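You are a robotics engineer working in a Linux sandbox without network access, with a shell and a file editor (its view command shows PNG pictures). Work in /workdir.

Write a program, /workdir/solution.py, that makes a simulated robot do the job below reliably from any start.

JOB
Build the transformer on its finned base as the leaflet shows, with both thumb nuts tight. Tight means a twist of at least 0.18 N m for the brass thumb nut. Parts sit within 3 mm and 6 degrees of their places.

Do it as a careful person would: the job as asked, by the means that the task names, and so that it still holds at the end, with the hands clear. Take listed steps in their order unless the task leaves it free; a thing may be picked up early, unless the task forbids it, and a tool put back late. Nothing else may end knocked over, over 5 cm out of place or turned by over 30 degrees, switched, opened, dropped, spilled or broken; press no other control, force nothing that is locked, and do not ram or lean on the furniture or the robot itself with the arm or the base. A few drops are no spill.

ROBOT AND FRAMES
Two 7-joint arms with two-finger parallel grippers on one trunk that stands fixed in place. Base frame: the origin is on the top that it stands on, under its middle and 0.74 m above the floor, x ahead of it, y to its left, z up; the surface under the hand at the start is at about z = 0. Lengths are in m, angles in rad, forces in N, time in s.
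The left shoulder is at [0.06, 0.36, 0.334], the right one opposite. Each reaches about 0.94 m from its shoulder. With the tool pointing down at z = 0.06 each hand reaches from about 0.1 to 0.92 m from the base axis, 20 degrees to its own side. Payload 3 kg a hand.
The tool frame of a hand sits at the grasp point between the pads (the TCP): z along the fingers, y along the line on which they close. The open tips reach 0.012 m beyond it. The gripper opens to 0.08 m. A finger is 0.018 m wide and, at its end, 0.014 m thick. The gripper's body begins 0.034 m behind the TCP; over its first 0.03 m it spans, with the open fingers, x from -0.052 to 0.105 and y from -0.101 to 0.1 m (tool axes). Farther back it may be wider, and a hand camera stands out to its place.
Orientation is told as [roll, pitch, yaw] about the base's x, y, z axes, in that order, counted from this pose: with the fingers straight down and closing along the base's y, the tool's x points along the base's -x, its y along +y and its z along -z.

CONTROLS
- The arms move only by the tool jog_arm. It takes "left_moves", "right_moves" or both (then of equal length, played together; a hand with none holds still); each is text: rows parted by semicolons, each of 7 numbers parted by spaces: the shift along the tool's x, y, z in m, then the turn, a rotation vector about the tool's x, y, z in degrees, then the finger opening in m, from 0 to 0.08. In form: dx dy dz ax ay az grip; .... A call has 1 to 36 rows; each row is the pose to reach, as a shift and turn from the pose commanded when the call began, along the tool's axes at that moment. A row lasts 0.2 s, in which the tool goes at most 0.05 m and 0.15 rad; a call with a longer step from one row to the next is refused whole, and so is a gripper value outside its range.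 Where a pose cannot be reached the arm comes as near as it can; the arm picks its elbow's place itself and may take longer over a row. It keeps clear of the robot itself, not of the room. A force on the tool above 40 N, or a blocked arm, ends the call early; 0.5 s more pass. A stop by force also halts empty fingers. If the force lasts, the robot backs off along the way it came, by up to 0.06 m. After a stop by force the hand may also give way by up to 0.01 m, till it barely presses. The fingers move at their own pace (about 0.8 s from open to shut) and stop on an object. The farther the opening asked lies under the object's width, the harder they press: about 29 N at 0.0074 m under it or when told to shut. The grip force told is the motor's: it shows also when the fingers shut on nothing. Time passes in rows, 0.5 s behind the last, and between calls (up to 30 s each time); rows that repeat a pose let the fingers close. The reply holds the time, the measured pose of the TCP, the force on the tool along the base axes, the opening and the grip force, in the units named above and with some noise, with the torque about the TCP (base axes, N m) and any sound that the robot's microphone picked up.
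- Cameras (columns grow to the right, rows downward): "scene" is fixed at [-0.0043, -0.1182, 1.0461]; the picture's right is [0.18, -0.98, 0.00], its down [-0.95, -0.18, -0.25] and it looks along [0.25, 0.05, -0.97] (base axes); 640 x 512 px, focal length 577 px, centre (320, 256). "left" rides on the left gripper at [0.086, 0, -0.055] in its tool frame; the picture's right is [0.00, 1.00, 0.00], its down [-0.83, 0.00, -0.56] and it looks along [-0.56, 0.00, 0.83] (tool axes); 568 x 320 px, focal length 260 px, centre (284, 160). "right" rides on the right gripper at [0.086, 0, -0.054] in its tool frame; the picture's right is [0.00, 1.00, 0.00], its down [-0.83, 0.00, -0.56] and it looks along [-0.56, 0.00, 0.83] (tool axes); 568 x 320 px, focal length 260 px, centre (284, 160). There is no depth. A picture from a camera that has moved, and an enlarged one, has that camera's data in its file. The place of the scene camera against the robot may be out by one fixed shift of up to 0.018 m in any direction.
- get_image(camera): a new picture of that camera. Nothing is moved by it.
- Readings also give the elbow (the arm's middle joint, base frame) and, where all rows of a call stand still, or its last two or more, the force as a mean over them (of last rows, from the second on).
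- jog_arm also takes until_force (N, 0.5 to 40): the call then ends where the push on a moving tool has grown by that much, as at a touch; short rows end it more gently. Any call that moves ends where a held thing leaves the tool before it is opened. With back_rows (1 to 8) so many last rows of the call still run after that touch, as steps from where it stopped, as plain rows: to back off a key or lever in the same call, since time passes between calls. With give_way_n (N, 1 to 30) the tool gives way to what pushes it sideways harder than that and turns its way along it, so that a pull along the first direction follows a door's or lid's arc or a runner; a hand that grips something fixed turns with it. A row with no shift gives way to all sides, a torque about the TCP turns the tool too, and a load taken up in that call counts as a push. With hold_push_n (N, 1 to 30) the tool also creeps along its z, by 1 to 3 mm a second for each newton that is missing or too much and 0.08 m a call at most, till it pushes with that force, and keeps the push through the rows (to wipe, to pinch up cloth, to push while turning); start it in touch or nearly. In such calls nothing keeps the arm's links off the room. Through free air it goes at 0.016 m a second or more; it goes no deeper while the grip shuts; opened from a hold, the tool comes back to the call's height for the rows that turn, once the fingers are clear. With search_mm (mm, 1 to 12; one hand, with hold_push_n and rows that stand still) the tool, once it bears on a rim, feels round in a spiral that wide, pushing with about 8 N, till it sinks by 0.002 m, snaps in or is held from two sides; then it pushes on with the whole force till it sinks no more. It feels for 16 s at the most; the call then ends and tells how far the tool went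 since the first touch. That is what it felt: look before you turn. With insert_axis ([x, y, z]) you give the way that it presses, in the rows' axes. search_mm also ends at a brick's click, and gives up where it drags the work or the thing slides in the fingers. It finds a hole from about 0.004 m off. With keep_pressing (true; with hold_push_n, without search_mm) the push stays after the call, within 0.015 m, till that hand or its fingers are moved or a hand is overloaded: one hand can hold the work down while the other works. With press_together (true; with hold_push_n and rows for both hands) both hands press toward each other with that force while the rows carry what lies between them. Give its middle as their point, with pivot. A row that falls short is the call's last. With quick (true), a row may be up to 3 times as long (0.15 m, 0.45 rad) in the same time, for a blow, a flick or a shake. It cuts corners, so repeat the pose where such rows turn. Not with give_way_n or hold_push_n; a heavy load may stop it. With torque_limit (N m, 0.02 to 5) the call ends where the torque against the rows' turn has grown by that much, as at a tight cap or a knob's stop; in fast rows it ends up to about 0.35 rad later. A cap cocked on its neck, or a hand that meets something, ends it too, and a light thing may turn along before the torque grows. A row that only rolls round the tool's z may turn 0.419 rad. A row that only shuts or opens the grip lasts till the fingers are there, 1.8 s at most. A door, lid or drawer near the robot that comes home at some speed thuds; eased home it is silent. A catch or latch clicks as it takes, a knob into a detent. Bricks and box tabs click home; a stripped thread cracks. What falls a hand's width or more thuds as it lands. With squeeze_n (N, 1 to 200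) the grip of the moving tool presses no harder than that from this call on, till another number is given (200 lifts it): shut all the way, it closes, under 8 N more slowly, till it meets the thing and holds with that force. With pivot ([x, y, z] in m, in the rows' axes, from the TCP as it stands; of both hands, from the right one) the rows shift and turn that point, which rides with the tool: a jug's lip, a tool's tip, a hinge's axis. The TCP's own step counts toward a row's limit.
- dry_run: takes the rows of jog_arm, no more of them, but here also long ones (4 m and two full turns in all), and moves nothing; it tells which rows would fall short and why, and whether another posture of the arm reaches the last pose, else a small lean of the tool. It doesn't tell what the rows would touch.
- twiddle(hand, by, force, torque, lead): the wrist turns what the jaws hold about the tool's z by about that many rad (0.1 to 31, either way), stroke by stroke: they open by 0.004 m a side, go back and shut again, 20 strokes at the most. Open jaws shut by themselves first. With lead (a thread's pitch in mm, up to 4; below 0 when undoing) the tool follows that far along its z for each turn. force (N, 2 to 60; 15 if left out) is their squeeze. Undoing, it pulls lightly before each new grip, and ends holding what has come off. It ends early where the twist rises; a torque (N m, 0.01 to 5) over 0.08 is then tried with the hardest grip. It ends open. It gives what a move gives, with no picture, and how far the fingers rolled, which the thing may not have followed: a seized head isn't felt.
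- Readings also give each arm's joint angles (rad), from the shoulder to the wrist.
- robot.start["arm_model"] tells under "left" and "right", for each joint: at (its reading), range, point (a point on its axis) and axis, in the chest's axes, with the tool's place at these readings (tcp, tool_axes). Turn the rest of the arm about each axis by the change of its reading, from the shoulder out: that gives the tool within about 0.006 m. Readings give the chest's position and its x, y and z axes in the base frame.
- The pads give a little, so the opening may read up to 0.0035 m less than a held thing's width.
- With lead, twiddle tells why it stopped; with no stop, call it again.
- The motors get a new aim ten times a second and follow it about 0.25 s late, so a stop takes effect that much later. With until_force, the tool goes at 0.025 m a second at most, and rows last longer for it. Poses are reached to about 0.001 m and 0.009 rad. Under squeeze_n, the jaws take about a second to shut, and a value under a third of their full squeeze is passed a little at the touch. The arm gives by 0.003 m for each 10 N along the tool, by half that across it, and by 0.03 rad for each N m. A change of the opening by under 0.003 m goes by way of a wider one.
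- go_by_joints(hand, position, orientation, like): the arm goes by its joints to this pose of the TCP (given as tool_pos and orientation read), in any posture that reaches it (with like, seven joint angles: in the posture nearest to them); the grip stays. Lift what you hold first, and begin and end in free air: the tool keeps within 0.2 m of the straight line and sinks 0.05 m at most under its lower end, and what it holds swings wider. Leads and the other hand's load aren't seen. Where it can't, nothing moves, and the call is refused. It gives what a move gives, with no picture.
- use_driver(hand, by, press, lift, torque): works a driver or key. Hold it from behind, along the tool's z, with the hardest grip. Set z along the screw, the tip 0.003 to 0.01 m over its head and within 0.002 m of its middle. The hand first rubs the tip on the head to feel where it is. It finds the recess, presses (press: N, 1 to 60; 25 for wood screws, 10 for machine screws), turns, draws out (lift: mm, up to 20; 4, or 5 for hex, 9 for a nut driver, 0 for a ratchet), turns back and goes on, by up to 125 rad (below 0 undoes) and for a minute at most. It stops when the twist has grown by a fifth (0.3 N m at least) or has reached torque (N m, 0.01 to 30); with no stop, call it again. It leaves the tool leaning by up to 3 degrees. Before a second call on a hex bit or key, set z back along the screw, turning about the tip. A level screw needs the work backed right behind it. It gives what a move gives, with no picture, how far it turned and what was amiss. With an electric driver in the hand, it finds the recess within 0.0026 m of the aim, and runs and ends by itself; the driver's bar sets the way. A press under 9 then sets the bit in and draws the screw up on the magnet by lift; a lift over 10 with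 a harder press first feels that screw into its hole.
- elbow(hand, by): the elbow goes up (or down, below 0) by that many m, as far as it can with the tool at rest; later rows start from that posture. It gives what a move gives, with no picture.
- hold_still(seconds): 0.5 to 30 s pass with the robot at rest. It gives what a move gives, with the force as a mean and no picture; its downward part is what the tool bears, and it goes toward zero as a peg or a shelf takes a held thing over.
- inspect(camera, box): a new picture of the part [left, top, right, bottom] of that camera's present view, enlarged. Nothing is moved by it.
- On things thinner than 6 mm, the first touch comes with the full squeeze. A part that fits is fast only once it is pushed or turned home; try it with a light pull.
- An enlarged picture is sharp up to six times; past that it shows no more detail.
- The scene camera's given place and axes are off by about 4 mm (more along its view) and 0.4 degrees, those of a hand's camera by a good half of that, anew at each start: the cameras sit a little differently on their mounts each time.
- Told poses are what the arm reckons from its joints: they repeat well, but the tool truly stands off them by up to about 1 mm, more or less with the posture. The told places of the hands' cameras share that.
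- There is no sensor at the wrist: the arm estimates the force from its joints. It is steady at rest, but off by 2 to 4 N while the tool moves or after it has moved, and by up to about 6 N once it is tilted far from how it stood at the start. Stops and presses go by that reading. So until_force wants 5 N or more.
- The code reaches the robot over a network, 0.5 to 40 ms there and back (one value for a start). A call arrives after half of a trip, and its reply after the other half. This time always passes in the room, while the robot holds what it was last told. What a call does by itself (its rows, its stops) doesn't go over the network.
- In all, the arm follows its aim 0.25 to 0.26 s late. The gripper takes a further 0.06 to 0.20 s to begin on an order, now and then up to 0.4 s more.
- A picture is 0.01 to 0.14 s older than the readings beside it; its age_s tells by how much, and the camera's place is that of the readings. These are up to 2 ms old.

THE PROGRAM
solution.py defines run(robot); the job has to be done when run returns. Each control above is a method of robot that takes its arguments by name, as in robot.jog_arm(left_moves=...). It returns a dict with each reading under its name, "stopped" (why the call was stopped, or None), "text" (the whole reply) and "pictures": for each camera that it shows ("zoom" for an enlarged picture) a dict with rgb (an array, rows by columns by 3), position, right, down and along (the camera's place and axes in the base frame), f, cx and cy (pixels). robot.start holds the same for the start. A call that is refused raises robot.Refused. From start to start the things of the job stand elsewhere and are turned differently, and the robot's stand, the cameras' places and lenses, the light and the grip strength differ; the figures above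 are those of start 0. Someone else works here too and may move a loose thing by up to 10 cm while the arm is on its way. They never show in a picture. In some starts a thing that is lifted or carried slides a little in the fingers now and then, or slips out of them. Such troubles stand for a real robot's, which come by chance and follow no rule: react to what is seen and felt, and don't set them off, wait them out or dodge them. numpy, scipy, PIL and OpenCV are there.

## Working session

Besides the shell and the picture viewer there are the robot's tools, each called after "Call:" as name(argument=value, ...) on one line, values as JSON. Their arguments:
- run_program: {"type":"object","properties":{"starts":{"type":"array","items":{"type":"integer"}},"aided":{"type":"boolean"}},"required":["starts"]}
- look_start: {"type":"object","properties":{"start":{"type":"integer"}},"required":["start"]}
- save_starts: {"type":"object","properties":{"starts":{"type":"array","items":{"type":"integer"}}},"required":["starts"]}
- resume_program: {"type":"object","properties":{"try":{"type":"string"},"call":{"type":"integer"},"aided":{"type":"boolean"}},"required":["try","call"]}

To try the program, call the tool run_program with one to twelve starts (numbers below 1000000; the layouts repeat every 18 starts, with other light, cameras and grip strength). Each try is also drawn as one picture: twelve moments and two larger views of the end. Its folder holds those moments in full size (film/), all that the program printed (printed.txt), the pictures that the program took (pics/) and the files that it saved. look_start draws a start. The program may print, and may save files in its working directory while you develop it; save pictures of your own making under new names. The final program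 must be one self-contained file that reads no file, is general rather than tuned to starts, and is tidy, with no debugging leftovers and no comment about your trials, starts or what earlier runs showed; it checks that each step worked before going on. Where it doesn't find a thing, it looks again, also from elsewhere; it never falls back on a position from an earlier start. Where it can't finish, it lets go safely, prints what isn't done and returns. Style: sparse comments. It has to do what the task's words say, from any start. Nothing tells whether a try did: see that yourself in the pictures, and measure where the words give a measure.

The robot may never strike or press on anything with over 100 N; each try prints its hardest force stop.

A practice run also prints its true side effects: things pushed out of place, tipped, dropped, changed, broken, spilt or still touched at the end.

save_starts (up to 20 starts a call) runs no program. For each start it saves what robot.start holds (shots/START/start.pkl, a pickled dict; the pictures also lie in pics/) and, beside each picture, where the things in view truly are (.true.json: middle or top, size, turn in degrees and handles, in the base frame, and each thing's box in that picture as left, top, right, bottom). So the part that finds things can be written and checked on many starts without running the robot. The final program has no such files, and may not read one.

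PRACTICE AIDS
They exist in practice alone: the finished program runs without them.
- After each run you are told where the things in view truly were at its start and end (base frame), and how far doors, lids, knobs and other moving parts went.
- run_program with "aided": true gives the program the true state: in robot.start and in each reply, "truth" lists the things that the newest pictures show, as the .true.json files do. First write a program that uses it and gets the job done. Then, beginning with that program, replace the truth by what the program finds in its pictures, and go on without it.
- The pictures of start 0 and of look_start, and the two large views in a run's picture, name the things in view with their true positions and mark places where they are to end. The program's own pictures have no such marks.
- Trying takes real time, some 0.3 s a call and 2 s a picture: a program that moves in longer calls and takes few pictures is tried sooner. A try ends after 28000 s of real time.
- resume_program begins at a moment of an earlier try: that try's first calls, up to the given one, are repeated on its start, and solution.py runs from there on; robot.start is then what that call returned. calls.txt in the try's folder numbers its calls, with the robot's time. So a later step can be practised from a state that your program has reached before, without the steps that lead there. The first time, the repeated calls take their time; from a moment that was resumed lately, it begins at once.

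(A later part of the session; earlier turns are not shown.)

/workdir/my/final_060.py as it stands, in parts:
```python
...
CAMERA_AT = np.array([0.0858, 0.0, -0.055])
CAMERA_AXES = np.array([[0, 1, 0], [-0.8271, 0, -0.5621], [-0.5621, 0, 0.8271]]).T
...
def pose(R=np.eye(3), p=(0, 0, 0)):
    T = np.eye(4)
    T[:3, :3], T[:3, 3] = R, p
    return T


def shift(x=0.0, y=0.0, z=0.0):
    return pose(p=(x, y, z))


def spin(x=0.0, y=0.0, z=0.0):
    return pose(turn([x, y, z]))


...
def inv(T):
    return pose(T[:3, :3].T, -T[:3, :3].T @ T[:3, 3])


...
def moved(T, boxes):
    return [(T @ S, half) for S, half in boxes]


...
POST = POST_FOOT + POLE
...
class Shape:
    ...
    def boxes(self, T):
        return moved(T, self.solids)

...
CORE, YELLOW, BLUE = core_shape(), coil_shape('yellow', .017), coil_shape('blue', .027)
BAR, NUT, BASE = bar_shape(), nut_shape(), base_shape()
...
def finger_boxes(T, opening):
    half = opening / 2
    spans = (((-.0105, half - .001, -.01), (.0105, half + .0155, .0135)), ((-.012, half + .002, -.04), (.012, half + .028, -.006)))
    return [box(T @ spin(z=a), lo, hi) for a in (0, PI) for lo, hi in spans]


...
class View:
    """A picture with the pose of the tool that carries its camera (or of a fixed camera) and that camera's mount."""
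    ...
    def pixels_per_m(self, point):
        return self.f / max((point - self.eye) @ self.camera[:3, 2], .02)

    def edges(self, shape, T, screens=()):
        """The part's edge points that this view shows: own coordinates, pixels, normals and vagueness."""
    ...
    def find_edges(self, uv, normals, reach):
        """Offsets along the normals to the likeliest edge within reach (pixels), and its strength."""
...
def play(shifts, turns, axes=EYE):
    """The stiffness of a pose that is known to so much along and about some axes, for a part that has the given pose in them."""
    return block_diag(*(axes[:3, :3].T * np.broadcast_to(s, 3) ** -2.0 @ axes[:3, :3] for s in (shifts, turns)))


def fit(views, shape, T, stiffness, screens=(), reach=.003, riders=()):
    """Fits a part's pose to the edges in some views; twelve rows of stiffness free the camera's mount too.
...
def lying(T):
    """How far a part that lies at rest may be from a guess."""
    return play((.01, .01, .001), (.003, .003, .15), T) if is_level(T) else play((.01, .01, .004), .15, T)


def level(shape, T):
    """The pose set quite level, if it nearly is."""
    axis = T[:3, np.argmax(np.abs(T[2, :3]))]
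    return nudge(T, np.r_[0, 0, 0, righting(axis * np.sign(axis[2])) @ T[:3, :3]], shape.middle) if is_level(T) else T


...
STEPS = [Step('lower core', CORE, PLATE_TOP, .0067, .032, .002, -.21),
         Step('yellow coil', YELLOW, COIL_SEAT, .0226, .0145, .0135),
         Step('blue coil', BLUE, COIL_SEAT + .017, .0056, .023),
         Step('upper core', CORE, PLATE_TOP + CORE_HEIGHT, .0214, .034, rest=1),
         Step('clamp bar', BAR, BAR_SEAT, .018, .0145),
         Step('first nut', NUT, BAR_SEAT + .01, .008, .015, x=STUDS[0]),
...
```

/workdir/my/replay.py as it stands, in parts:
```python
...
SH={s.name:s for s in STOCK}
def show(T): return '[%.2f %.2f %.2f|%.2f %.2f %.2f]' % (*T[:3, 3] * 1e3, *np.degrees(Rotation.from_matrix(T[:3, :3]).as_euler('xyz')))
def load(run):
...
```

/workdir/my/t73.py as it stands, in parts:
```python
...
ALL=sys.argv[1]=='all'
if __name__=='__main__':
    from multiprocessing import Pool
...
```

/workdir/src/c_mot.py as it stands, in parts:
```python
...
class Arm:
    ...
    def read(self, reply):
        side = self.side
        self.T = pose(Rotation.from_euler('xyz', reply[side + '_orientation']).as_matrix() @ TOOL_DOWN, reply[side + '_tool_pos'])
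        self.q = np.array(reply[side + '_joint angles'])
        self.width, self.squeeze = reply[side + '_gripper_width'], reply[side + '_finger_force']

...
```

```bash
cd /workdir && cp my/final_060.py solution.py; grep -v "fit#.* rate" runs/062_start279/dev.txt | grep -n "calibrate\|SIGHT\|insert\|press\|check_load\|refit\|>>" | cut -c1-330 | tail -50; sed -n 968,1175p my/final_060.py
```

```text
2:[1 2s] >> explore 
12:[16 7s] >> plan lower core
14:[16 7s] >> calibrate left
16:[34 36s]   fit#39 calibrate base share 0.89 n 586 d [0.4 3.0 1.2|-0.0 0.1 0.2] mount [-0.4 -1.3 -2.4|0.1 0.1 -0.3]
17:[34 36s]   fit#40 calibrate base share 0.89 n 585 d [-0.0 -0.0 0.1|-0.0 0.0 0.0] mount [-0.1 -0.0 -0.1|-0.0 0.0 -0.0]
18:[34 36s]   fit#41 calibrate base share 0.90 n 585 d [-0.0 -0.0 -0.0|-0.0 0.0 0.0] mount [0.0 -0.0 -0.0|-0.0 -0.0 -0.0]
19:[34 36s] << calibrate [-0.5 -1.3 -2.5|0.1 0.1 -0.3] base [192.4 -88.6 0.3|-0.0 0.0 -25.0] cpu 2.8
20:[34 36s] >> plan lower core
22:[34 36s] >> reach_for 
30:[42 48s] >> pick 
33:[45 52s]   fit#52 check_load core share 0.84 n 129 d [-0.8 0.1 0.7|0.1 -0.5 0.0] 
34:[45 52s] >> insert left lower core
36:[50 55s]   fit#54 check_load core share 0.90 n 129 d [-0.2 -0.1 -0.1|-0.3 -0.2 -0.1] 
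39:[52 57s]   fit#56 check_load core share 0.94 n 93 d [0.2 -0.0 0.0|-0.0 -0.1 -0.0] 
40:[53 57s] SIGHT core err in base [ 0.13 -0.25 16.53] in_hand [4.0 -0.2 31.3|179.6 -12.2 -179.9] base [192.5 -88.5 0.6|0.0 -0.0 -25.1] part [192.5 -88.9 59.4|0.2 -0.0 154.5] TRUTH base [192. -89.  55.] 155.0 core [193. -89.  59.] -26.0 coil [341. 124.   9.] -38.0 coil [452. 344.  14.] -74.0 core [ 320. -180.   16.] -82.0  bar [
41:[54 60s] left jog_arm insert<g {'until_force': 6} p [194.4 -89.7  59.4] err [-0.6 0.0 0.6|-0.2 0.2 0.1] w 26.7 ff 30.4 F [ 1.5  1.4 -1.2] q [ 0.07  0.81  1.07  2.33 -0.87  0.77 -1.78]  
42:[55 62s] left jog_arm insert<g {'hold_push_n': np.float64(10.133333333333333), 'give_way_n': 2} p [194.7 -89.6  57.9] err [0.3 0.1 -1.5|0.1 -0.2 -0.0] w 26.7 ff 31.3 F [1.9 1.6 8.9] q [ 0.07  0.81  1.06  2.33 -0.88  0.77 -1.78]  
44:[56 62s]   fit#58 check_load core share 0.92 n 78 d [-0.2 0.0 -0.0|0.0 0.2 0.1] 
45:[57 62s] SIGHT core err in base [-0.37  0.06 -0.31] in_hand [4.2 -0.2 31.3|179.7 -12.4 -180.0] base [192.6 -88.7 0.8|0.0 -0.0 -25.1] part [192.3 -88.5 42.7|0.2 0.2 155.1] TRUTH base [192. -89.  55.] 155.0 core [192. -89.  42.] -25.0 coil [341. 124.   9.] -38.0 coil [452. 344.  14.] -74.0 core [ 320. -180.   16.] -82.0  bar [ 
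49:[59 65s] >> verify lower core
54:[61 66s] >> plan yellow coil
56:[61 66s] >> reach_for 
69:[68 73s] >> pick 
72:[71 76s]   fit#72 check_load yellow coil share 0.94 n 159 d [0.7 -0.1 0.5|-0.1 -0.1 -0.1] 
73:[71 76s] >> insert left yellow coil
75:[76 79s]   fit#74 check_load yellow coil share 0.96 n 160 d [-0.1 0.0 -0.0|0.0 0.2 -0.0] 
78:[78 82s]   fit#76 check_load yellow coil share 0.96 n 138 d [0.2 0.0 -0.1|-0.0 -0.1 0.0] 
79:[79 82s] SIGHT yellow coil err in base [ 0.48 -0.94 33.55] in_hand [-13.8 -0.1 14.4|179.9 0.1 -179.9] base [192.1 -88.4 0.4|0.0 -0.0 -25.2] part [192.1 -89.4 78.3|0.0 -0.1 154.9] TRUTH base [192. -89.  55.] 155.0 core [192. -88.  42.] -25.0 coil [192. -89.  78.] -25.0 coil [452. 344.  14.] -74.0 core [ 320. -180.   16.] -82.0
82:[81 83s]   fit#78 check_load yellow coil share 0.98 n 133 d [-0.0 0.0 0.0|0.0 -0.0 -0.1] 
83:[82 83s] SIGHT yellow coil err in base [ 0.01  0.06 30.34] in_hand [-13.8 -0.1 14.4|179.9 0.1 -179.8] base [192.1 -88.4 0.5|0.0 -0.0 -25.2] part [192.1 -88.4 75.2|0.1 -0.1 154.8] TRUTH base [192. -89.  55.] 155.0 core [192. -88.  42.] -25.0 coil [192. -88.  75.] -25.0 coil [452. 344.  14.] -74.0 core [ 320. -180.   16.] -82.0
84:[83 86s] left jog_arm insert<g {'until_force': 6} p [204.8 -94.5  67.1] err [0.3 -0.3 -0.3|0.1 -0.3 -0.1] w 52.2 ff 31.1 F [ 1.5  1.3 -0.6] q [ 0.32  0.53  0.84  2.4  -0.86  0.53 -1.71]  
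85:[84 89s] left jog_arm insert<g {'hold_push_n': np.float64(10.366666666666667), 'give_way_n': 2} p [205.2 -94.7  51. ] err [0.4 -0.2 -16.1|-0.1 0.4 -0.1] w 52.2 ff 30.9 F [1.2 0.8 8.6] q [ 0.35  0.57  0.79  2.39 -0.91  0.5  -1.68]  
87:[85 89s]   fit#80 check_load yellow coil share 0.84 n 55 d [0.2 -0.0 -0.0|0.0 -0.1 0.1] 
88:[86 89s] SIGHT yellow coil err in base [ 0.29  0.09 -0.13] in_hand [-13.9 -0.1 14.4|179.9 0.3 -179.9] base [192.4 -88.7 0.8|0.0 -0.0 -25.2] part [192.7 -88.7 45.1|0.0 -0.2 154.7] TRUTH base [192. -89.  55.] 155.0 core [193. -89.  42.] -25.0 coil [193. -89.  44.] -26.0 coil [452. 344.  14.] -74.0 core [ 320. -180.   16.] -82.0
92:[88 92s] >> verify yellow coil
# ---------------------------------------------------------------- what is known of the work place

STOCK = {BASE: 1, YELLOW: 1, BLUE: 1, BAR: 1, CORE: 2, NUT: 2}
# side, the camera's x, y and z, the tool's yaw and pitch
STATIONS = [('left', .25, .2, .48, 0, .25), ('left', .27, .2, .48, 0, .7), ('right', .27, -.2, .48, 0, .7),
            ('right', .27, -.22, .48, 0, .25), ('right', .22, -.05, .42, .6, .9), ('right', .3, -.5, .45, -.5, .75),
            ('right', .45, -.4, .45, .4, .35), ('left', .22, .08, .42, -.6, .9), ('left', .3, .5, .45, .5, .75),
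            ('left', .45, .5, .45, -.4, .35), ('left', .35, 0, .45, -1.2, .6)]

# A fit can settle on edges that run beside the right ones, so a poor one is begun again from these shifts.
SIDESTEPS = [(.0015 * np.cos(a), .0015 * np.sin(a)) for a in np.arange(6) * PI / 3]


class Thing:
    def __init__(self, shape, T):
        self.shape, self.T = shape, T

    @property
    def middle(self):
        return apply(self.T, self.shape.middle)

    @property
    def corners(self):
        return apply(self.T, self.shape.corners)


def camera_pose(point, distance, yaw, pitch):
    """The tool's pose that has its camera look at a point from a distance."""
    T = tool_pose((0, 0, 0), yaw, pitch)
    return shift(*(point - apply(T, CAMERA_AT + distance * CAMERA_AXES[:, 2]))) @ T


def hand_gap(T, opening, boxes, backs=(0,)):
    """The least room round the hand at some distances behind a pose."""
    balls = hand_balls(opening)
    return (box_distance(apply(T, balls[:, :3]) - np.outer(backs, T[:3, 2])[:, None], boxes) - balls[:, 3]).min()


class Cell:
    def __init__(self, robot):
        self.robot = robot
        self.lens = {side: (*picture['rgb'].shape[1::-1], picture['f']) for side, picture in robot.start['pictures'].items()}
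        self.arms = [Arm(self, side) for side in ('left', 'right')]
        self.leaflet, self.wall, self.things, self.built = None, None, [], {}
        self.stock, self.heading = STOCK, EYE[:3, 0]

    def known(self, shape):
        return [thing for thing in self.things if thing.shape is shape]

    def missing(self, shape):
        others = [*self.built.values(), *(arm.load for arm in self.arms if arm.load)]
        return self.stock[shape] - sum(thing.shape is shape for thing in self.things + others)

    @property
    def base(self):
        return self.known(BASE)[0]

    def standing(self, without=None):
        bases = [base for base in self.known(BASE) if base is not without]
        stack = [Thing(part.shape, base.T @ part.T) for base in bases for part in self.built.values() if part is not without]
        return [thing for thing in self.things if thing is not without] + stack

    def riders(self, shape):
        return [b for part in self.built.values() for b in part.shape.boxes(part.T)] if shape is BASE else []

    def furniture(self):
        if self.leaflet is None:
            return [box(EYE, (.33, -.35, 0), (1, .55, LEAFLET_HEIGHT)), box(EYE, (.6, -2, 0), (2, 2, 2))]
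        panel = [box(shift(self.wall), (-x, -2, z), (2, 2, 2)) for x, z in ((.006, -1), (DUCT_DEPTH, DUCT_BOTTOM))]
        return leaflet_boxes(self.leaflet) + panel

    def obstacles(self, without=None):
        return self.furniture() + [b for thing in self.standing(without)
                                   for b in (BASE.boxes(thing.T) if thing.shape is BASE else [thing.shape.hull(thing.T)])]

    def screens(self, without=None):
        return POST + [b for thing in self.standing(without) for b in thing.shape.boxes(thing.T)]

    # ---- looking

    def look(self, arm, points=None):
        view = arm.view(points)
        view.load = [] if arm.load is None else arm.load.shape.boxes(view.holder @ arm.in_hand)
        boxes = POST_FOOT + view.load + ([] if self.leaflet is None else leaflet_boxes(self.leaflet))
        boxes += [box(shift(*a.kin.shoulder[:2]), (-.15, -.098, 0), (.05, .098, .02)) for a in self.arms]
        balls = [a.kin.balls(a.q, NOTHING if a is arm else a.carried()) for a in self.arms]
        view.hidden = hidden_mask(view, boxes, (np.vstack([c[0] for c, _ in balls]), np.concatenate([r for _, r in balls])))
        view.colours = colour_masks(view)
        return view

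    def observe(self, arm, view=None):
        """Forgets things that are no longer where they were, and looks for those that are missing."""
        view = self.look(arm) if view is None else view
        for thing in list(self.things):
            own = thing.shape.boxes(thing.T)[:1 if thing.shape is BASE else None]
            shown = (draw(np.zeros(view.hidden.shape, np.uint8), view, own) > 0) & ~view.hidden
            area = np.prod(np.sort(thing.shape.size)[:2]) * view.pixels_per_m(thing.middle) ** 2
            if view.inside(view.project(thing.middle)) and shown.sum() > .3 * area and view.colours['any'][shown].mean() < .45:
                self.things.remove(thing)
        for shape in STOCK:
            for spot in spots(view, shape, self.explained(view))[:4] if self.missing(shape) > 0 else []:
                if self.missing(shape) > 0:
                    close = self.look(arm, spot + SIGNS * (.015 + shape.size.max() / 2))
                    close.hidden |= self.explained(close)
                    T = recognise(close, shape, spot, self.screens() + close.load, self.riders(shape))
                    if T is not None and box_distance(apply(T, shape.middle), self.obstacles() + POST) > .003:
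                        self.things.append(Thing(shape, T))
                        self.put(self.things[-1], shape.grounded(T))

    def put(self, thing, T):
        """Notes a thing's pose. The base looks the same both ways round, so it keeps the heading that it had."""
        if thing.shape is BASE:
            thing.T = level(BASE, T) @ spin(z=PI * (T[:3, 0] @ self.heading < 0))
            self.heading = thing.T[:3, 0]
        else:
            thing.T = thing.shape.grounded(level(thing.shape, T))

    def explained(self, view, without=None):
        boxes = [(T, half + .002) for thing in self.standing(without) for T, half in thing.shape.boxes(thing.T)]
        return draw(np.zeros(view.hidden.shape, np.uint8), view, boxes) > 0

    def stations(self):
        """Takes a hand's camera to one viewpoint after another, beginning with the arm that is at work."""
        arms = {arm.side: arm for arm in self.arms}
        first = STATIONS[:4] if self.leaflet is None else sorted(STATIONS[:4], key=lambda s: not arms[s[0]].busy)
        for side, x, y, z, yaw, pitch in first + STATIONS[4:] + STATIONS[:4]:
            if arms[side].gets_to(camera_pose(np.array([x, y, z]), 0, yaw, pitch)):
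                yield arms[side]

    def explore(self, stations):
        """Finds the leaflet and the back panel, which the arms have to keep off."""
        ahead, views = [self.look(arm) for arm in self.arms], []
        for arm in stations:
            views.append(self.look(arm))
            self.leaflet = find_leaflet(views)
            if self.leaflet is not None:
                self.wall = find_wall(ahead + views, self.leaflet)
                return self.observe(arm)
        raise Trouble('the leaflet was not found')

    def survey(self, wanted=tuple(STOCK), spare=0):
        """Looks round till all things of some kinds are known, and a spare one if something else may have been taken for one."""
        self.stock = {shape: count + spare * (shape in wanted) for shape, count in STOCK.items()}
        stations = self.stations()
        if self.leaflet is None:
            self.explore(stations)
        while any(self.missing(shape) > 0 for shape in wanted) and (arm := next(stations, None)):
            self.observe(arm)

    def refit(self, arm, thing, view=None, reach=.004, changes=(EYE,)):
        """Measures a known thing anew, which may have moved in one of some ways; one that has gone is looked for."""
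        view = self.look(arm, thing.corners) if view is None else view

        def better(best, guesses, enough):
            for guess in map(thing.shape.grounded, guesses):
                if best[1] < enough:
                    other = fit([view], thing.shape, guess, lying(guess), self.screens(thing) + view.load, reach, self.riders(thing.shape))
                    best = max(best, other[:2], key=lambda f: f[1])
            return best

        T, share = better((thing.T, 0), [thing.T @ change for change in changes], .75)
        T, share = better((T, share), [shift(*step) @ T for step in SIDESTEPS], .85)
        if share < .5:
            self.things.remove(thing)
            self.observe(arm)
            raise Trouble(f'the {thing.shape.name} is not where it was')
        self.put(thing, T)

    def identify(self, arm, thing):
        """Makes sure from close by that a thing lies the way that it was thought to."""
        view = self.look(arm, thing.middle + SIGNS * (.015 + thing.shape.size.max() / 2))
        view.hidden |= self.explained(view, thing)
        T = recognise(view, thing.shape, thing.middle, self.screens(thing))
        if T is not None and not same_pose(thing.shape, T, thing.T, .01, .15):
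            self.put(thing, thing.shape.grounded(T))
            return False
        changes = [EYE] if T is None else [EYE, inv(thing.T) @ nearest_turn(thing.shape, T, thing.T)]
        self.refit(arm, thing, view, .008, changes)
        return True

    def face_base(self, arm, yaw, pitch, aside=0.0):
        """Turns the hand's camera on the base from about some side, if the arm can do that."""
        heading = np.arctan2(*(self.base.middle - arm.kin.shoulder)[1::-1])
        for lean, spare in product((0, .35, -.35), (0, -.3, .3, -.6, .6)):
            T = camera_pose(apply(self.base.T, (0, 0, PLATE_TOP)), .24, heading / 2 + yaw + spare, pitch + lean) @ shift(y=aside)
            if hand_gap(T, OPEN, self.obstacles()) > .025 and arm.gets_to(T):
                return True
        return False

    def calibrate(self, arm):
        """Finds how the hand's camera sits on its mount, from several views of the base."""
        base = self.base
        sides = ((-1.6, 0, .05), (-.8, .5, -.07), (0, 0, 0), (.8, .5, .07), (1.6, 0, -.05))
        views = [self.look(arm, base.corners + SIGNS * .015) for side in sides if self.face_base(arm, *side)]
        screens, riders, mount = self.screens(base), self.riders(BASE), arm.mount
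        seen = (recognise(view, BASE, apply(base.T, (0, 0, PLATE_TOP)), screens, riders) for view in views[::-1])
        T = next((T for T in seen if T is not None), None) if len(views) > 2 else None
        for reach in (.01, .003, .003) if T is not None else ():
            T, share, change = fit(views, BASE, T, block_diag(lying(T), play(.003, .006)), screens, reach, riders)
            mount = mount @ change
            for view in views:
                view.camera = view.holder @ mount
        if T is None or share < .6:
            self.things.remove(base)
            raise Trouble('the base was not made out')
        arm.mount, arm.calibrated = mount, True
        self.put(base, T)
```

```bash
cd /workdir && cat runs/061_start279/pics/091_zoom.json | head -c 900; echo; ls runs/062_start279/pics | grep png | tr '\n' ' '; echo; sed -n 1,60p runs/061_start279/calls.txt | tr '\n' ';'; echo; sed -n 1,72p runs/062_start279/calls.txt | tr '\n' ';'; echo; grep -n "nominal_mount" my/final_060.py; grep -n "def lying" -A6 my/final_060.py; grep -n "^STEPS" -B22 -A12 my/final_060.py
```

```text
{"position": [0.2822, -0.132, 0.1371], "right": [-0.432, -0.9018, -0.0007], "down": [-0.7446, 0.3563, 0.5645], "along": [-0.5089, 0.2443, -0.8254], "f": 336.1, "cx": 284.6, "cy": 113.0, "age_s": 0.034}
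000_left.png 000_right.png 000_scene.png 002_left.png 003_right.png 008_left.png 009_left.png 010_zoom.png 011_zoom.png 012_zoom.png 013_zoom.png 014_zoom.png 015_zoom.png 016_zoom.png 017_zoom.png 020_zoom.png 026_zoom.png 031_left.png 033_left.png 040_zoom.png 044_left.png 045_zoom.png 047_zoom.png 053_zoom.png 057_left.png 058_zoom.png 059_zoom.png 061_zoom.png 062_left.png 066_zoom.png 067_left.png 070_left.png 074_left.png 075_zoom.png 077_zoom.png 083_zoom.png 087_left.png 088_zoom.png 089_zoom.png 091_zoom.png 092_left.png 095_zoom.png 096_left.png 100_zoom.png 101_left.png 104_zoom.png 
1 1.6 s jog_arm;2 1.6 s get_image;3 1.6 s get_image;4 4.1 s go_by_joints;5 5.8 s go_by_joints;6 7.3 s go_by_joints;7 7.4 s get_image;8 7.7 s get_image;9 7.7 s inspect;10 7.8 s inspect;11 8.0 s inspect;12 8.3 s inspect;13 8.5 s inspect;14 8.8 s inspect;15 9.2 s inspect;16 9.5 s inspect;17 12.6 s go_by_joints;18 12.6 s inspect;19 13.9 s go_by_joints;20 16.8 s go_by_joints;21 18.1 s go_by_joints;22 19.4 s go_by_joints;23 19.4 s inspect;24 21.3 s go_by_joints;25 22.8 s go_by_joints;26 24.3 s go_by_joints;27 24.4 s get_image;28 25.9 s go_by_joints;29 25.9 s get_image;30 27.2 s go_by_joints;31 30.0 s go_by_joints;32 32.8 s go_by_joints;33 35.5 s go_by_joints;34 35.6 s inspect;35 39.3 s go_by_joints;36 40.8 s go_by_joints;37 40.8 s get_image;38 40.9 s inspect;39 42.9 s jog_arm;40 43.0 s inspect;41 44.4 s jog_arm;42 46.1 s jog_arm;43 47.5 s jog_arm;44 49.6 s jog_arm;45 49.6 s inspect;46 51.9 s go_by_joints;47 53.8 s go_by_joints;48 53.8 s get_image;49 53.8 s inspect;50 54.0 s inspect;51 56.5 s jog_arm;52 56.5 s inspect;53 59.2 s jog_arm;54 60.9 s jog_arm;55 61.0 s inspect;56 63.0 s jog_arm;57 64.3 s jog_arm;58 64.3 s get_image;59 66.0 s jog_arm;60 67.8 s go_by_joints;
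1 1.6 s jog_arm;2 1.6 s get_image;3 1.6 s get_image;4 3.3 s go_by_joints;5 5.8 s go_by_joints;6 7.3 s go_by_joints;7 7.4 s get_image;8 7.6 s get_image;9 7.7 s inspect;10 7.8 s inspect;11 8.1 s inspect;12 8.5 s inspect;13 8.7 s inspect;14 9.1 s inspect;15 9.8 s inspect;16 10.2 s inspect;17 13.3 s go_by_joints;18 13.3 s inspect;19 14.7 s go_by_joints;20 17.4 s go_by_joints;21 18.8 s go_by_joints;22 20.2 s go_by_joints;23 20.2 s inspect;24 21.4 s go_by_joints;25 22.9 s go_by_joints;26 24.3 s go_by_joints;27 24.3 s get_image;28 25.8 s go_by_joints;29 25.9 s get_image;30 27.9 s go_by_joints;31 30.7 s go_by_joints;32 33.5 s go_by_joints;33 36.2 s go_by_joints;34 36.3 s inspect;35 40.6 s go_by_joints;36 43.0 s go_by_joints;37 43.0 s get_image;38 43.1 s inspect;39 45.2 s jog_arm;40 45.2 s inspect;41 46.5 s jog_arm;42 48.3 s jog_arm;43 49.6 s jog_arm;44 51.7 s jog_arm;45 51.8 s inspect;46 53.3 s go_by_joints;47 54.7 s go_by_joints;48 54.8 s get_image;49 54.8 s inspect;50 55.0 s inspect;51 57.2 s jog_arm;52 57.2 s inspect;53 57.4 s get_image;54 59.8 s jog_arm;55 61.5 s jog_arm;56 61.5 s inspect;57 61.7 s get_image;58 63.4 s jog_arm;59 64.7 s jog_arm;60 64.7 s get_image;61 66.4 s jog_arm;62 68.0 s go_by_joints;63 68.0 s get_image;64 68.1 s inspect;65 69.9 s jog_arm;66 69.9 s inspect;67 71.1 s jog_arm;68 72.9 s jog_arm;69 74.7 s jog_arm;70 76.0 s jog_arm;71 76.1 s inspect;72 78.2 s go_by_joints;
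530:        self.nominal_mount = pose(Rotation.from_matrix(CAMERA_AXES).as_matrix(), CAMERA_AT)
531:        self.mount, self.calibrated = self.nominal_mount, False
787:        axes = np.c_[picture['right'], picture['down'], picture['along']] @ self.nominal_mount[:3, :3].T
895:def lying(T):
896-    """How far a part that lies at rest may be from a guess."""
897-    return play((.01, .01, .001), (.003, .003, .15), T) if is_level(T) else play((.01, .01, .004), .15, T)
898-
899-
900-def level(shape, T):
901-    """The pose set quite level, if it nearly is."""
1171-            self.things.remove(base)
1172-            raise Trouble('the base was not made out')
1173-        arm.mount, arm.calibrated = mount, True
1174-        self.put(base, T)
1175-
1176-
1177-# ---------------------------------------------------------------- planning
1178-
1179-class Step:
1180-    """A part, its seat on the base, the height at which it first meets its guide, and the grasp that suits the seat."""
1181-
1182-    def __init__(self, name, shape, bottom, entry, height, offset=0.0, pitch=0.0, x=0.0, rest=0):
1183-        self.name, self.shape, self.entry = name, shape, entry
1184-        self.seat = shift(x, 0, bottom) @ shape.rests[rest]
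1185-        self.seats = [self.seat @ S for S in shape.symmetries if S[2, 2] > 0]
1186-        self.grasp = inv(self.seat) @ tool_pose((x - offset, 0, bottom + height), 0, pitch)
1187-        self.high = STUD_TOP + .03 - bottom
1188-
1189-
1190-TABLE_FRICTION = 0.7
1191-SHARES = np.linspace(.1, 1, 10)[:, None]
1192-COIL_SEAT, BAR_SEAT = PLATE_TOP + YOKE, PLATE_TOP + 2 * CORE_HEIGHT
1193:STEPS = [Step('lower core', CORE, PLATE_TOP, .0067, .032, .002, -.21),
1194-         Step('yellow coil', YELLOW, COIL_SEAT, .0226, .0145, .0135),
1195-         Step('blue coil', BLUE, COIL_SEAT + .017, .0056, .023),
1196-         Step('upper core', CORE, PLATE_TOP + CORE_HEIGHT, .0214, .034, rest=1),
1197-         Step('clamp bar', BAR, BAR_SEAT, .018, .0145),
1198-         Step('first nut', NUT, BAR_SEAT + .01, .008, .015, x=STUDS[0]),
1199-         Step('second nut', NUT, BAR_SEAT + .01, .008, .015, x=STUDS[1])]
1200-
1201-
1202-def span(shape, G):
1203-    return np.abs(G[:3, 1]) @ shape.size if not (shape.round and abs(G[2, 1]) < .5) else shape.size[0]
1204-
1205-
```

```bash
cd /workdir && cat > my/t80.py <<'E'
import sys, json, importlib.util
spec = importlib.util.spec_from_file_location('s', sys.argv[1] if len(sys.argv) > 1 else 'my/final_060.py'); S = importlib.util.module_from_spec(spec); spec.loader.exec_module(S)
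globals().update({k: v for k, v in vars(S).items() if not k.startswith('__')})
np.set_printoptions(precision=2, suppress=True, linewidth=200)
def show(T): return '[%.2f %.2f %.2f|%.2f %.2f %.2f]' % (*T[:3, 3] * 1e3, *np.degrees(Rotation.from_matrix(T[:3, :3]).as_euler('xyz')))
NOM = pose(Rotation.from_matrix(CAMERA_AXES).as_matrix(), CAMERA_AT)
def load(run, n, mount, width):
    j = json.load(open(f'runs/{run}/pics/{n}.json')); j['rgb'] = cv2.imread(f'runs/{run}/pics/{n}.png')[:, :, ::-1].copy()
    R = Rotation.from_matrix(np.c_[j['right'], j['down'], j['along']] @ NOM[:3, :3].T).as_matrix()
    holder = pose(R, np.array(j['position']) - R @ CAMERA_AT)
    return View(j, holder, mount, finger_boxes(holder, width))
def over(v, items):
    im = cv2.resize(v.rgb[:, :, ::-1].copy(), None, fx=2, fy=2)
    for shape, T, screens in items:
        p, uv, n, vg = v.edges(shape, T, screens)
        vg = vg * v.pixels_per_m(T[:3, 3]); off, st = v.find_edges(uv, n, 3 + vg); off = np.maximum(abs(off) - vg, 0)
        for (a, b), o, s in zip(uv * 2 + .5, off, st): cv2.circle(im, (int(a * 16), int(b * 16)), 20, (255, 0, 255) if abs(o) < 1 and s > 4.5 else (0, 0, 255), -1, cv2.LINE_AA, 4)
    return im
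if __name__ == '__main__':
  for run in ('061_start279', '062_start279'):
    mount = NOM
    views = [load(run, n, mount, .08) for n in ('020_zoom', '026_zoom', '031_left', '033_left', '040_zoom')]
    T = shift(.192, -.0885) @ spin(z=np.radians(-25))
    for reach in (.01, .003, .003):
        T, share, change = fit(views, BASE, T, block_diag(lying(T), play(.003, .006)), POST, reach)
        mount = mount @ change
        for v in views: v.camera = v.holder @ mount
    print(run, 'mount', show(inv(NOM) @ mount), 'base', show(T), share)
    base = T; core = CORE.boxes(STEPS[0].seat)
    ih = pose(Rotation.from_euler('xyz', [179.9, .1, -179.9], degrees=True).as_matrix(), [-.0138, -.0001, .0144])
    names = ['083_zoom', '088_zoom', '089_zoom', '091_zoom', '095_zoom'] + (['098_zoom', '102_zoom', '105_zoom', '109_zoom', '119_zoom', '121_zoom', '125_zoom'] if run < '062' else ['100_zoom'])
    ims = []
    for n in names:
        v = load(run, n, mount, .0522)
        sh = 0
        if n not in ('083_zoom', '089_zoom'):
            b, sh, _ = fit([v], BASE, base, lying(base), POST + YELLOW.boxes(v.holder @ ih), .004, core)
            b = level(BASE, b)
        else: b = base
        scr = [(B, h + .001) for B, h in BASE.boxes(b) + moved(b, core)]
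        P, s2, _ = fit([v], YELLOW, v.holder @ ih, play(.002, (.008, .09, .008), ih), scr)
        print(n, 'base', show(b), '%.2f' % sh, 'in_hand', show(inv(v.holder) @ P), '%.2f' % s2, 'part in base', show(inv(b) @ P), 'tool in base', show(inv(base) @ v.holder))
        if n in ('091_zoom', '095_zoom'): ims.append(over(v, [(BASE, b, YELLOW.boxes(P) + moved(b, core)), (YELLOW, P, scr), (CORE, b @ STEPS[0].seat, YELLOW.boxes(P) + BASE.boxes(b))]))
    cv2.imwrite(f'my/v{run}.png', np.vstack(ims))
E
python3 my/t80.py
```

```text
061_start279 mount [-0.21 -1.03 -3.05|0.09 0.07 -0.23] base [192.32 -89.18 -0.14|0.09 0.01 -25.08] 0.9120647203658108
083_zoom base [192.32 -89.18 -0.14|0.09 0.01 -25.08] 0.00 in_hand [-13.42 0.05 13.50|179.78 -0.10 -179.83] 0.94 part in base [44.47 256.04 60.19|-0.22 0.16 -13.40] tool in base [31.40 259.05 73.71|179.99 -0.06 166.77]
088_zoom base [191.80 -88.95 -0.39|0.00 0.00 -25.37] 0.94 in_hand [-14.19 -0.11 13.95|179.84 0.07 -179.97] 0.97 part in base [-0.79 -0.05 138.91|-0.08 -0.22 -179.72] tool in base [12.85 0.09 152.57|179.83 0.15 0.02]
089_zoom base [192.32 -89.18 -0.14|0.09 0.01 -25.08] 0.00 in_hand [-13.54 0.04 13.47|179.85 0.01 -179.87] 1.00 part in base [-0.90 -0.10 139.09|0.02 -0.07 179.87] tool in base [12.66 -0.01 152.54|179.83 0.06 0.01]
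091_zoom base [192.00 -89.05 0.01|0.00 -0.00 -25.28] 0.92 in_hand [-13.65 0.07 13.56|179.84 -0.03 -179.92] 0.96 part in base [0.26 0.21 68.82|-0.20 -0.14 179.60] tool in base [13.59 0.26 82.49|179.95 0.16 -0.52]
095_zoom base [192.19 -89.26 -0.22|0.00 -0.00 -25.28] 0.97 in_hand [-13.66 0.06 13.50|179.86 0.08 -179.89] 0.94 part in base [0.27 0.39 58.60|0.19 -0.06 -179.99] tool in base [13.84 0.49 72.02|179.58 -0.02 -0.09]
098_zoom base [192.21 -89.13 0.03|0.00 -0.00 -25.31] 0.93 in_hand [-13.61 0.04 13.52|179.80 -0.08 -179.88] 0.96 part in base [0.17 -0.28 69.11|-0.53 0.34 -179.97] tool in base [13.59 -0.20 82.86|-179.77 -0.26 -0.08]
102_zoom base [192.04 -89.21 0.16|0.00 -0.00 -25.24] 0.97 in_hand [-13.62 0.05 13.49|179.80 0.03 -179.87] 0.92 part in base [0.04 -0.08 58.61|-0.15 -0.07 179.93] tool in base [13.41 -0.07 72.39|179.86 0.03 -0.10]
105_zoom base [192.16 -89.14 -0.08|0.00 -0.00 -25.31] 0.92 in_hand [-13.56 0.05 13.53|179.79 -0.10 -179.94] 0.92 part in base [-0.12 -0.15 68.78|0.15 0.21 -179.93] tool in base [13.24 0.06 82.39|179.54 -0.11 -0.10]
109_zoom base [192.19 -89.22 0.18|0.00 -0.00 -25.27] 0.98 in_hand [-13.78 0.05 13.50|179.82 0.26 -179.88] 0.92 part in base [0.45 0.13 58.58|-0.01 -0.18 179.69] tool in base [14.11 0.16 72.42|179.73 -0.09 -0.37]
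119_zoom base [192.22 -89.05 0.26|0.00 -0.00 -25.20] 0.93 in_hand [-13.68 0.07 13.45|179.96 0.14 -179.83] 0.93 part in base [0.59 0.97 67.89|-0.22 -0.14 -179.79] tool in base [14.12 1.27 81.74|-179.92 -0.01 0.26]
121_zoom base [192.27 -89.27 -0.06|0.00 -0.00 -25.30] 0.92 in_hand [-13.65 0.08 13.48|179.94 0.08 -179.84] 0.92 part in base [-0.00 -0.40 66.86|-0.25 -0.07 179.81] tool in base [13.62 -0.40 80.42|-179.90 -0.02 -0.25]
125_zoom base [191.97 -89.07 0.24|0.00 -0.00 -25.28] 0.98 in_hand [-13.59 0.06 13.44|179.83 0.02 -179.92] 0.95 part in base [0.26 -0.44 58.57|0.04 0.13 179.83] tool in base [13.44 -0.33 72.42|179.70 -0.15 -0.29]
062_start279 mount [-0.21 -1.03 -2.97|0.06 0.09 -0.21] base [192.36 -89.22 0.05|0.11 -0.02 -25.11] 0.8851708348009862
083_zoom base [192.36 -89.22 0.05|0.11 -0.02 -25.11] 0.00 in_hand [-13.59 0.06 13.80|179.89 0.15 -179.86] 0.94 part in base [43.66 256.02 59.84|0.12 -0.02 166.79] tool in base [56.90 253.07 73.66|179.78 -0.13 -13.07]
088_zoom base [191.94 -89.00 -0.29|-0.00 -0.00 -25.24] 0.96 in_hand [-13.96 -0.11 14.10|179.81 0.07 -179.95] 0.91 part in base [-0.81 1.14 138.80|-0.07 -0.13 -179.95] tool in base [12.76 1.36 152.54|179.77 0.09 -0.02]
089_zoom base [192.36 -89.22 0.05|0.11 -0.02 -25.11] 0.00 in_hand [-13.51 0.06 13.80|179.94 -0.04 -179.85] 0.96 part in base [-0.63 1.41 138.66|0.17 -0.05 179.83] tool in base [12.90 1.53 152.44|179.77 0.08 -0.02]
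091_zoom base [192.07 -89.26 -0.06|-0.00 0.00 -25.31] 0.97 in_hand [-13.72 0.08 13.89|179.89 0.11 -179.85] 0.96 part in base [0.45 -0.93 69.44|0.00 -0.15 -179.99] tool in base [13.96 -0.83 83.21|179.79 0.06 -0.03]
095_zoom base [192.06 -89.05 0.08|-0.00 0.00 -25.27] 0.95 in_hand [-13.68 0.09 13.85|179.94 0.14 -179.77] 0.98 part in base [-0.02 0.07 66.25|0.06 -0.19 179.94] tool in base [13.36 0.36 80.11|179.77 0.07 0.01]
100_zoom base [192.35 -89.34 0.32|-0.00 0.00 -25.24] 0.88 in_hand [-13.82 0.06 13.88|-179.99 0.21 -179.86] 0.85 part in base [0.30 0.09 35.76|0.12 -0.13 179.77] tool in base [14.17 0.10 49.92|179.78 -0.06 -0.22]
```

```bash
cd /workdir && cat > my/t81.py <<'E'
import sys; sys.argv=sys.argv[:1]
exec(open('my/t80.py').read().split("if __name__")[0])
mount = NOM @ pose(Rotation.from_euler('xyz', [.08, .08, -.22], degrees=True).as_matrix(), np.array([-.21, -1.03, -3.0]) / 1e3)
ih = pose(Rotation.from_euler('xyz', [179.9, .1, -179.9], degrees=True).as_matrix(), [-.0136, .0001, .0136])
base = shift(.1923, -.0892) @ spin(z=np.radians(-25.2)); core = CORE.boxes(STEPS[0].seat)
ims=[]
for run, names in (('061_start279', ['069_left', '088_zoom', '091_zoom', '095_zoom', '115_zoom']), ('062_start279', ['070_left', '088_zoom', '091_zoom', '095_zoom'])):
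    for n in names:
        v = load(run, n, mount, .0522 if 'zoom' in n else .041)
        load_ = YELLOW.boxes(v.holder @ ih) if 'zoom' in n else []
        b, sh, _ = fit([v], BASE, base, lying(base), POST + load_, .004, core)
        for st in (play(.002, .05), play((.002, .002, .0002), (.002, .002, .03))):
            C, s, _ = fit([v], CORE, b @ STEPS[0].seat, st, BASE.boxes(b) + load_)
            print(run, n, 'core in base', show(inv(b) @ C), '%.2f' % s, end=' || ')
        print()
        if n in ('069_left', '070_left', '091_zoom'): ims.append(over(v, [(CORE, b @ STEPS[0].seat, load_ + BASE.boxes(b))])[:, 268:868])
cv2.imwrite('my/v279b.png', np.vstack([np.hstack(ims[:2]), np.hstack(ims[2:])]))
E
python3 my/t81.py
```

```text
061_start279 069_left core in base [0.54 1.06 26.15|2.10 -0.68 -0.22] 0.60 || 061_start279 069_left core in base [0.42 -0.04 26.06|0.01 -0.01 -0.14] 0.52 || 
061_start279 088_zoom core in base [2.89 -0.69 29.63|-0.47 -1.98 -0.29] 0.44 || 061_start279 088_zoom core in base [-0.40 0.48 26.04|-0.01 -0.01 1.10] 0.42 || 
061_start279 091_zoom core in base [3.94 -1.22 25.08|-1.75 -2.46 0.46] 0.41 || 061_start279 091_zoom core in base [0.58 -0.08 26.05|-0.00 -0.00 -0.13] 0.55 || 
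061_start279 095_zoom core in base [0.89 0.55 25.32|0.59 -3.23 -0.82] 0.56 || 061_start279 095_zoom core in base [-1.42 -0.07 26.15|0.02 -0.03 0.08] 0.58 || 
061_start279 115_zoom core in base [2.20 -0.05 28.42|-1.02 -2.02 0.84] 0.51 || 061_start279 115_zoom core in base [0.06 0.59 26.05|-0.00 -0.00 1.09] 0.47 || 
062_start279 070_left core in base [0.04 0.32 26.07|0.19 -0.09 0.18] 0.78 || 062_start279 070_left core in base [-0.08 0.22 26.03|0.00 -0.00 0.16] 0.77 || 
062_start279 088_zoom core in base [0.62 0.26 26.76|1.35 -0.24 -1.02] 0.63 || 062_start279 088_zoom core in base [-0.02 -0.52 26.04|0.01 -0.00 -1.23] 0.64 || 
062_start279 091_zoom core in base [0.57 0.33 25.91|0.41 -0.82 0.15] 0.64 || 062_start279 091_zoom core in base [0.04 0.09 26.11|0.03 -0.02 0.28] 0.72 || 
062_start279 095_zoom core in base [0.91 0.28 25.39|0.40 -1.75 0.29] 0.60 || 062_start279 095_zoom core in base [-0.03 0.07 26.13|0.02 -0.03 0.36] 0.59 || 
```

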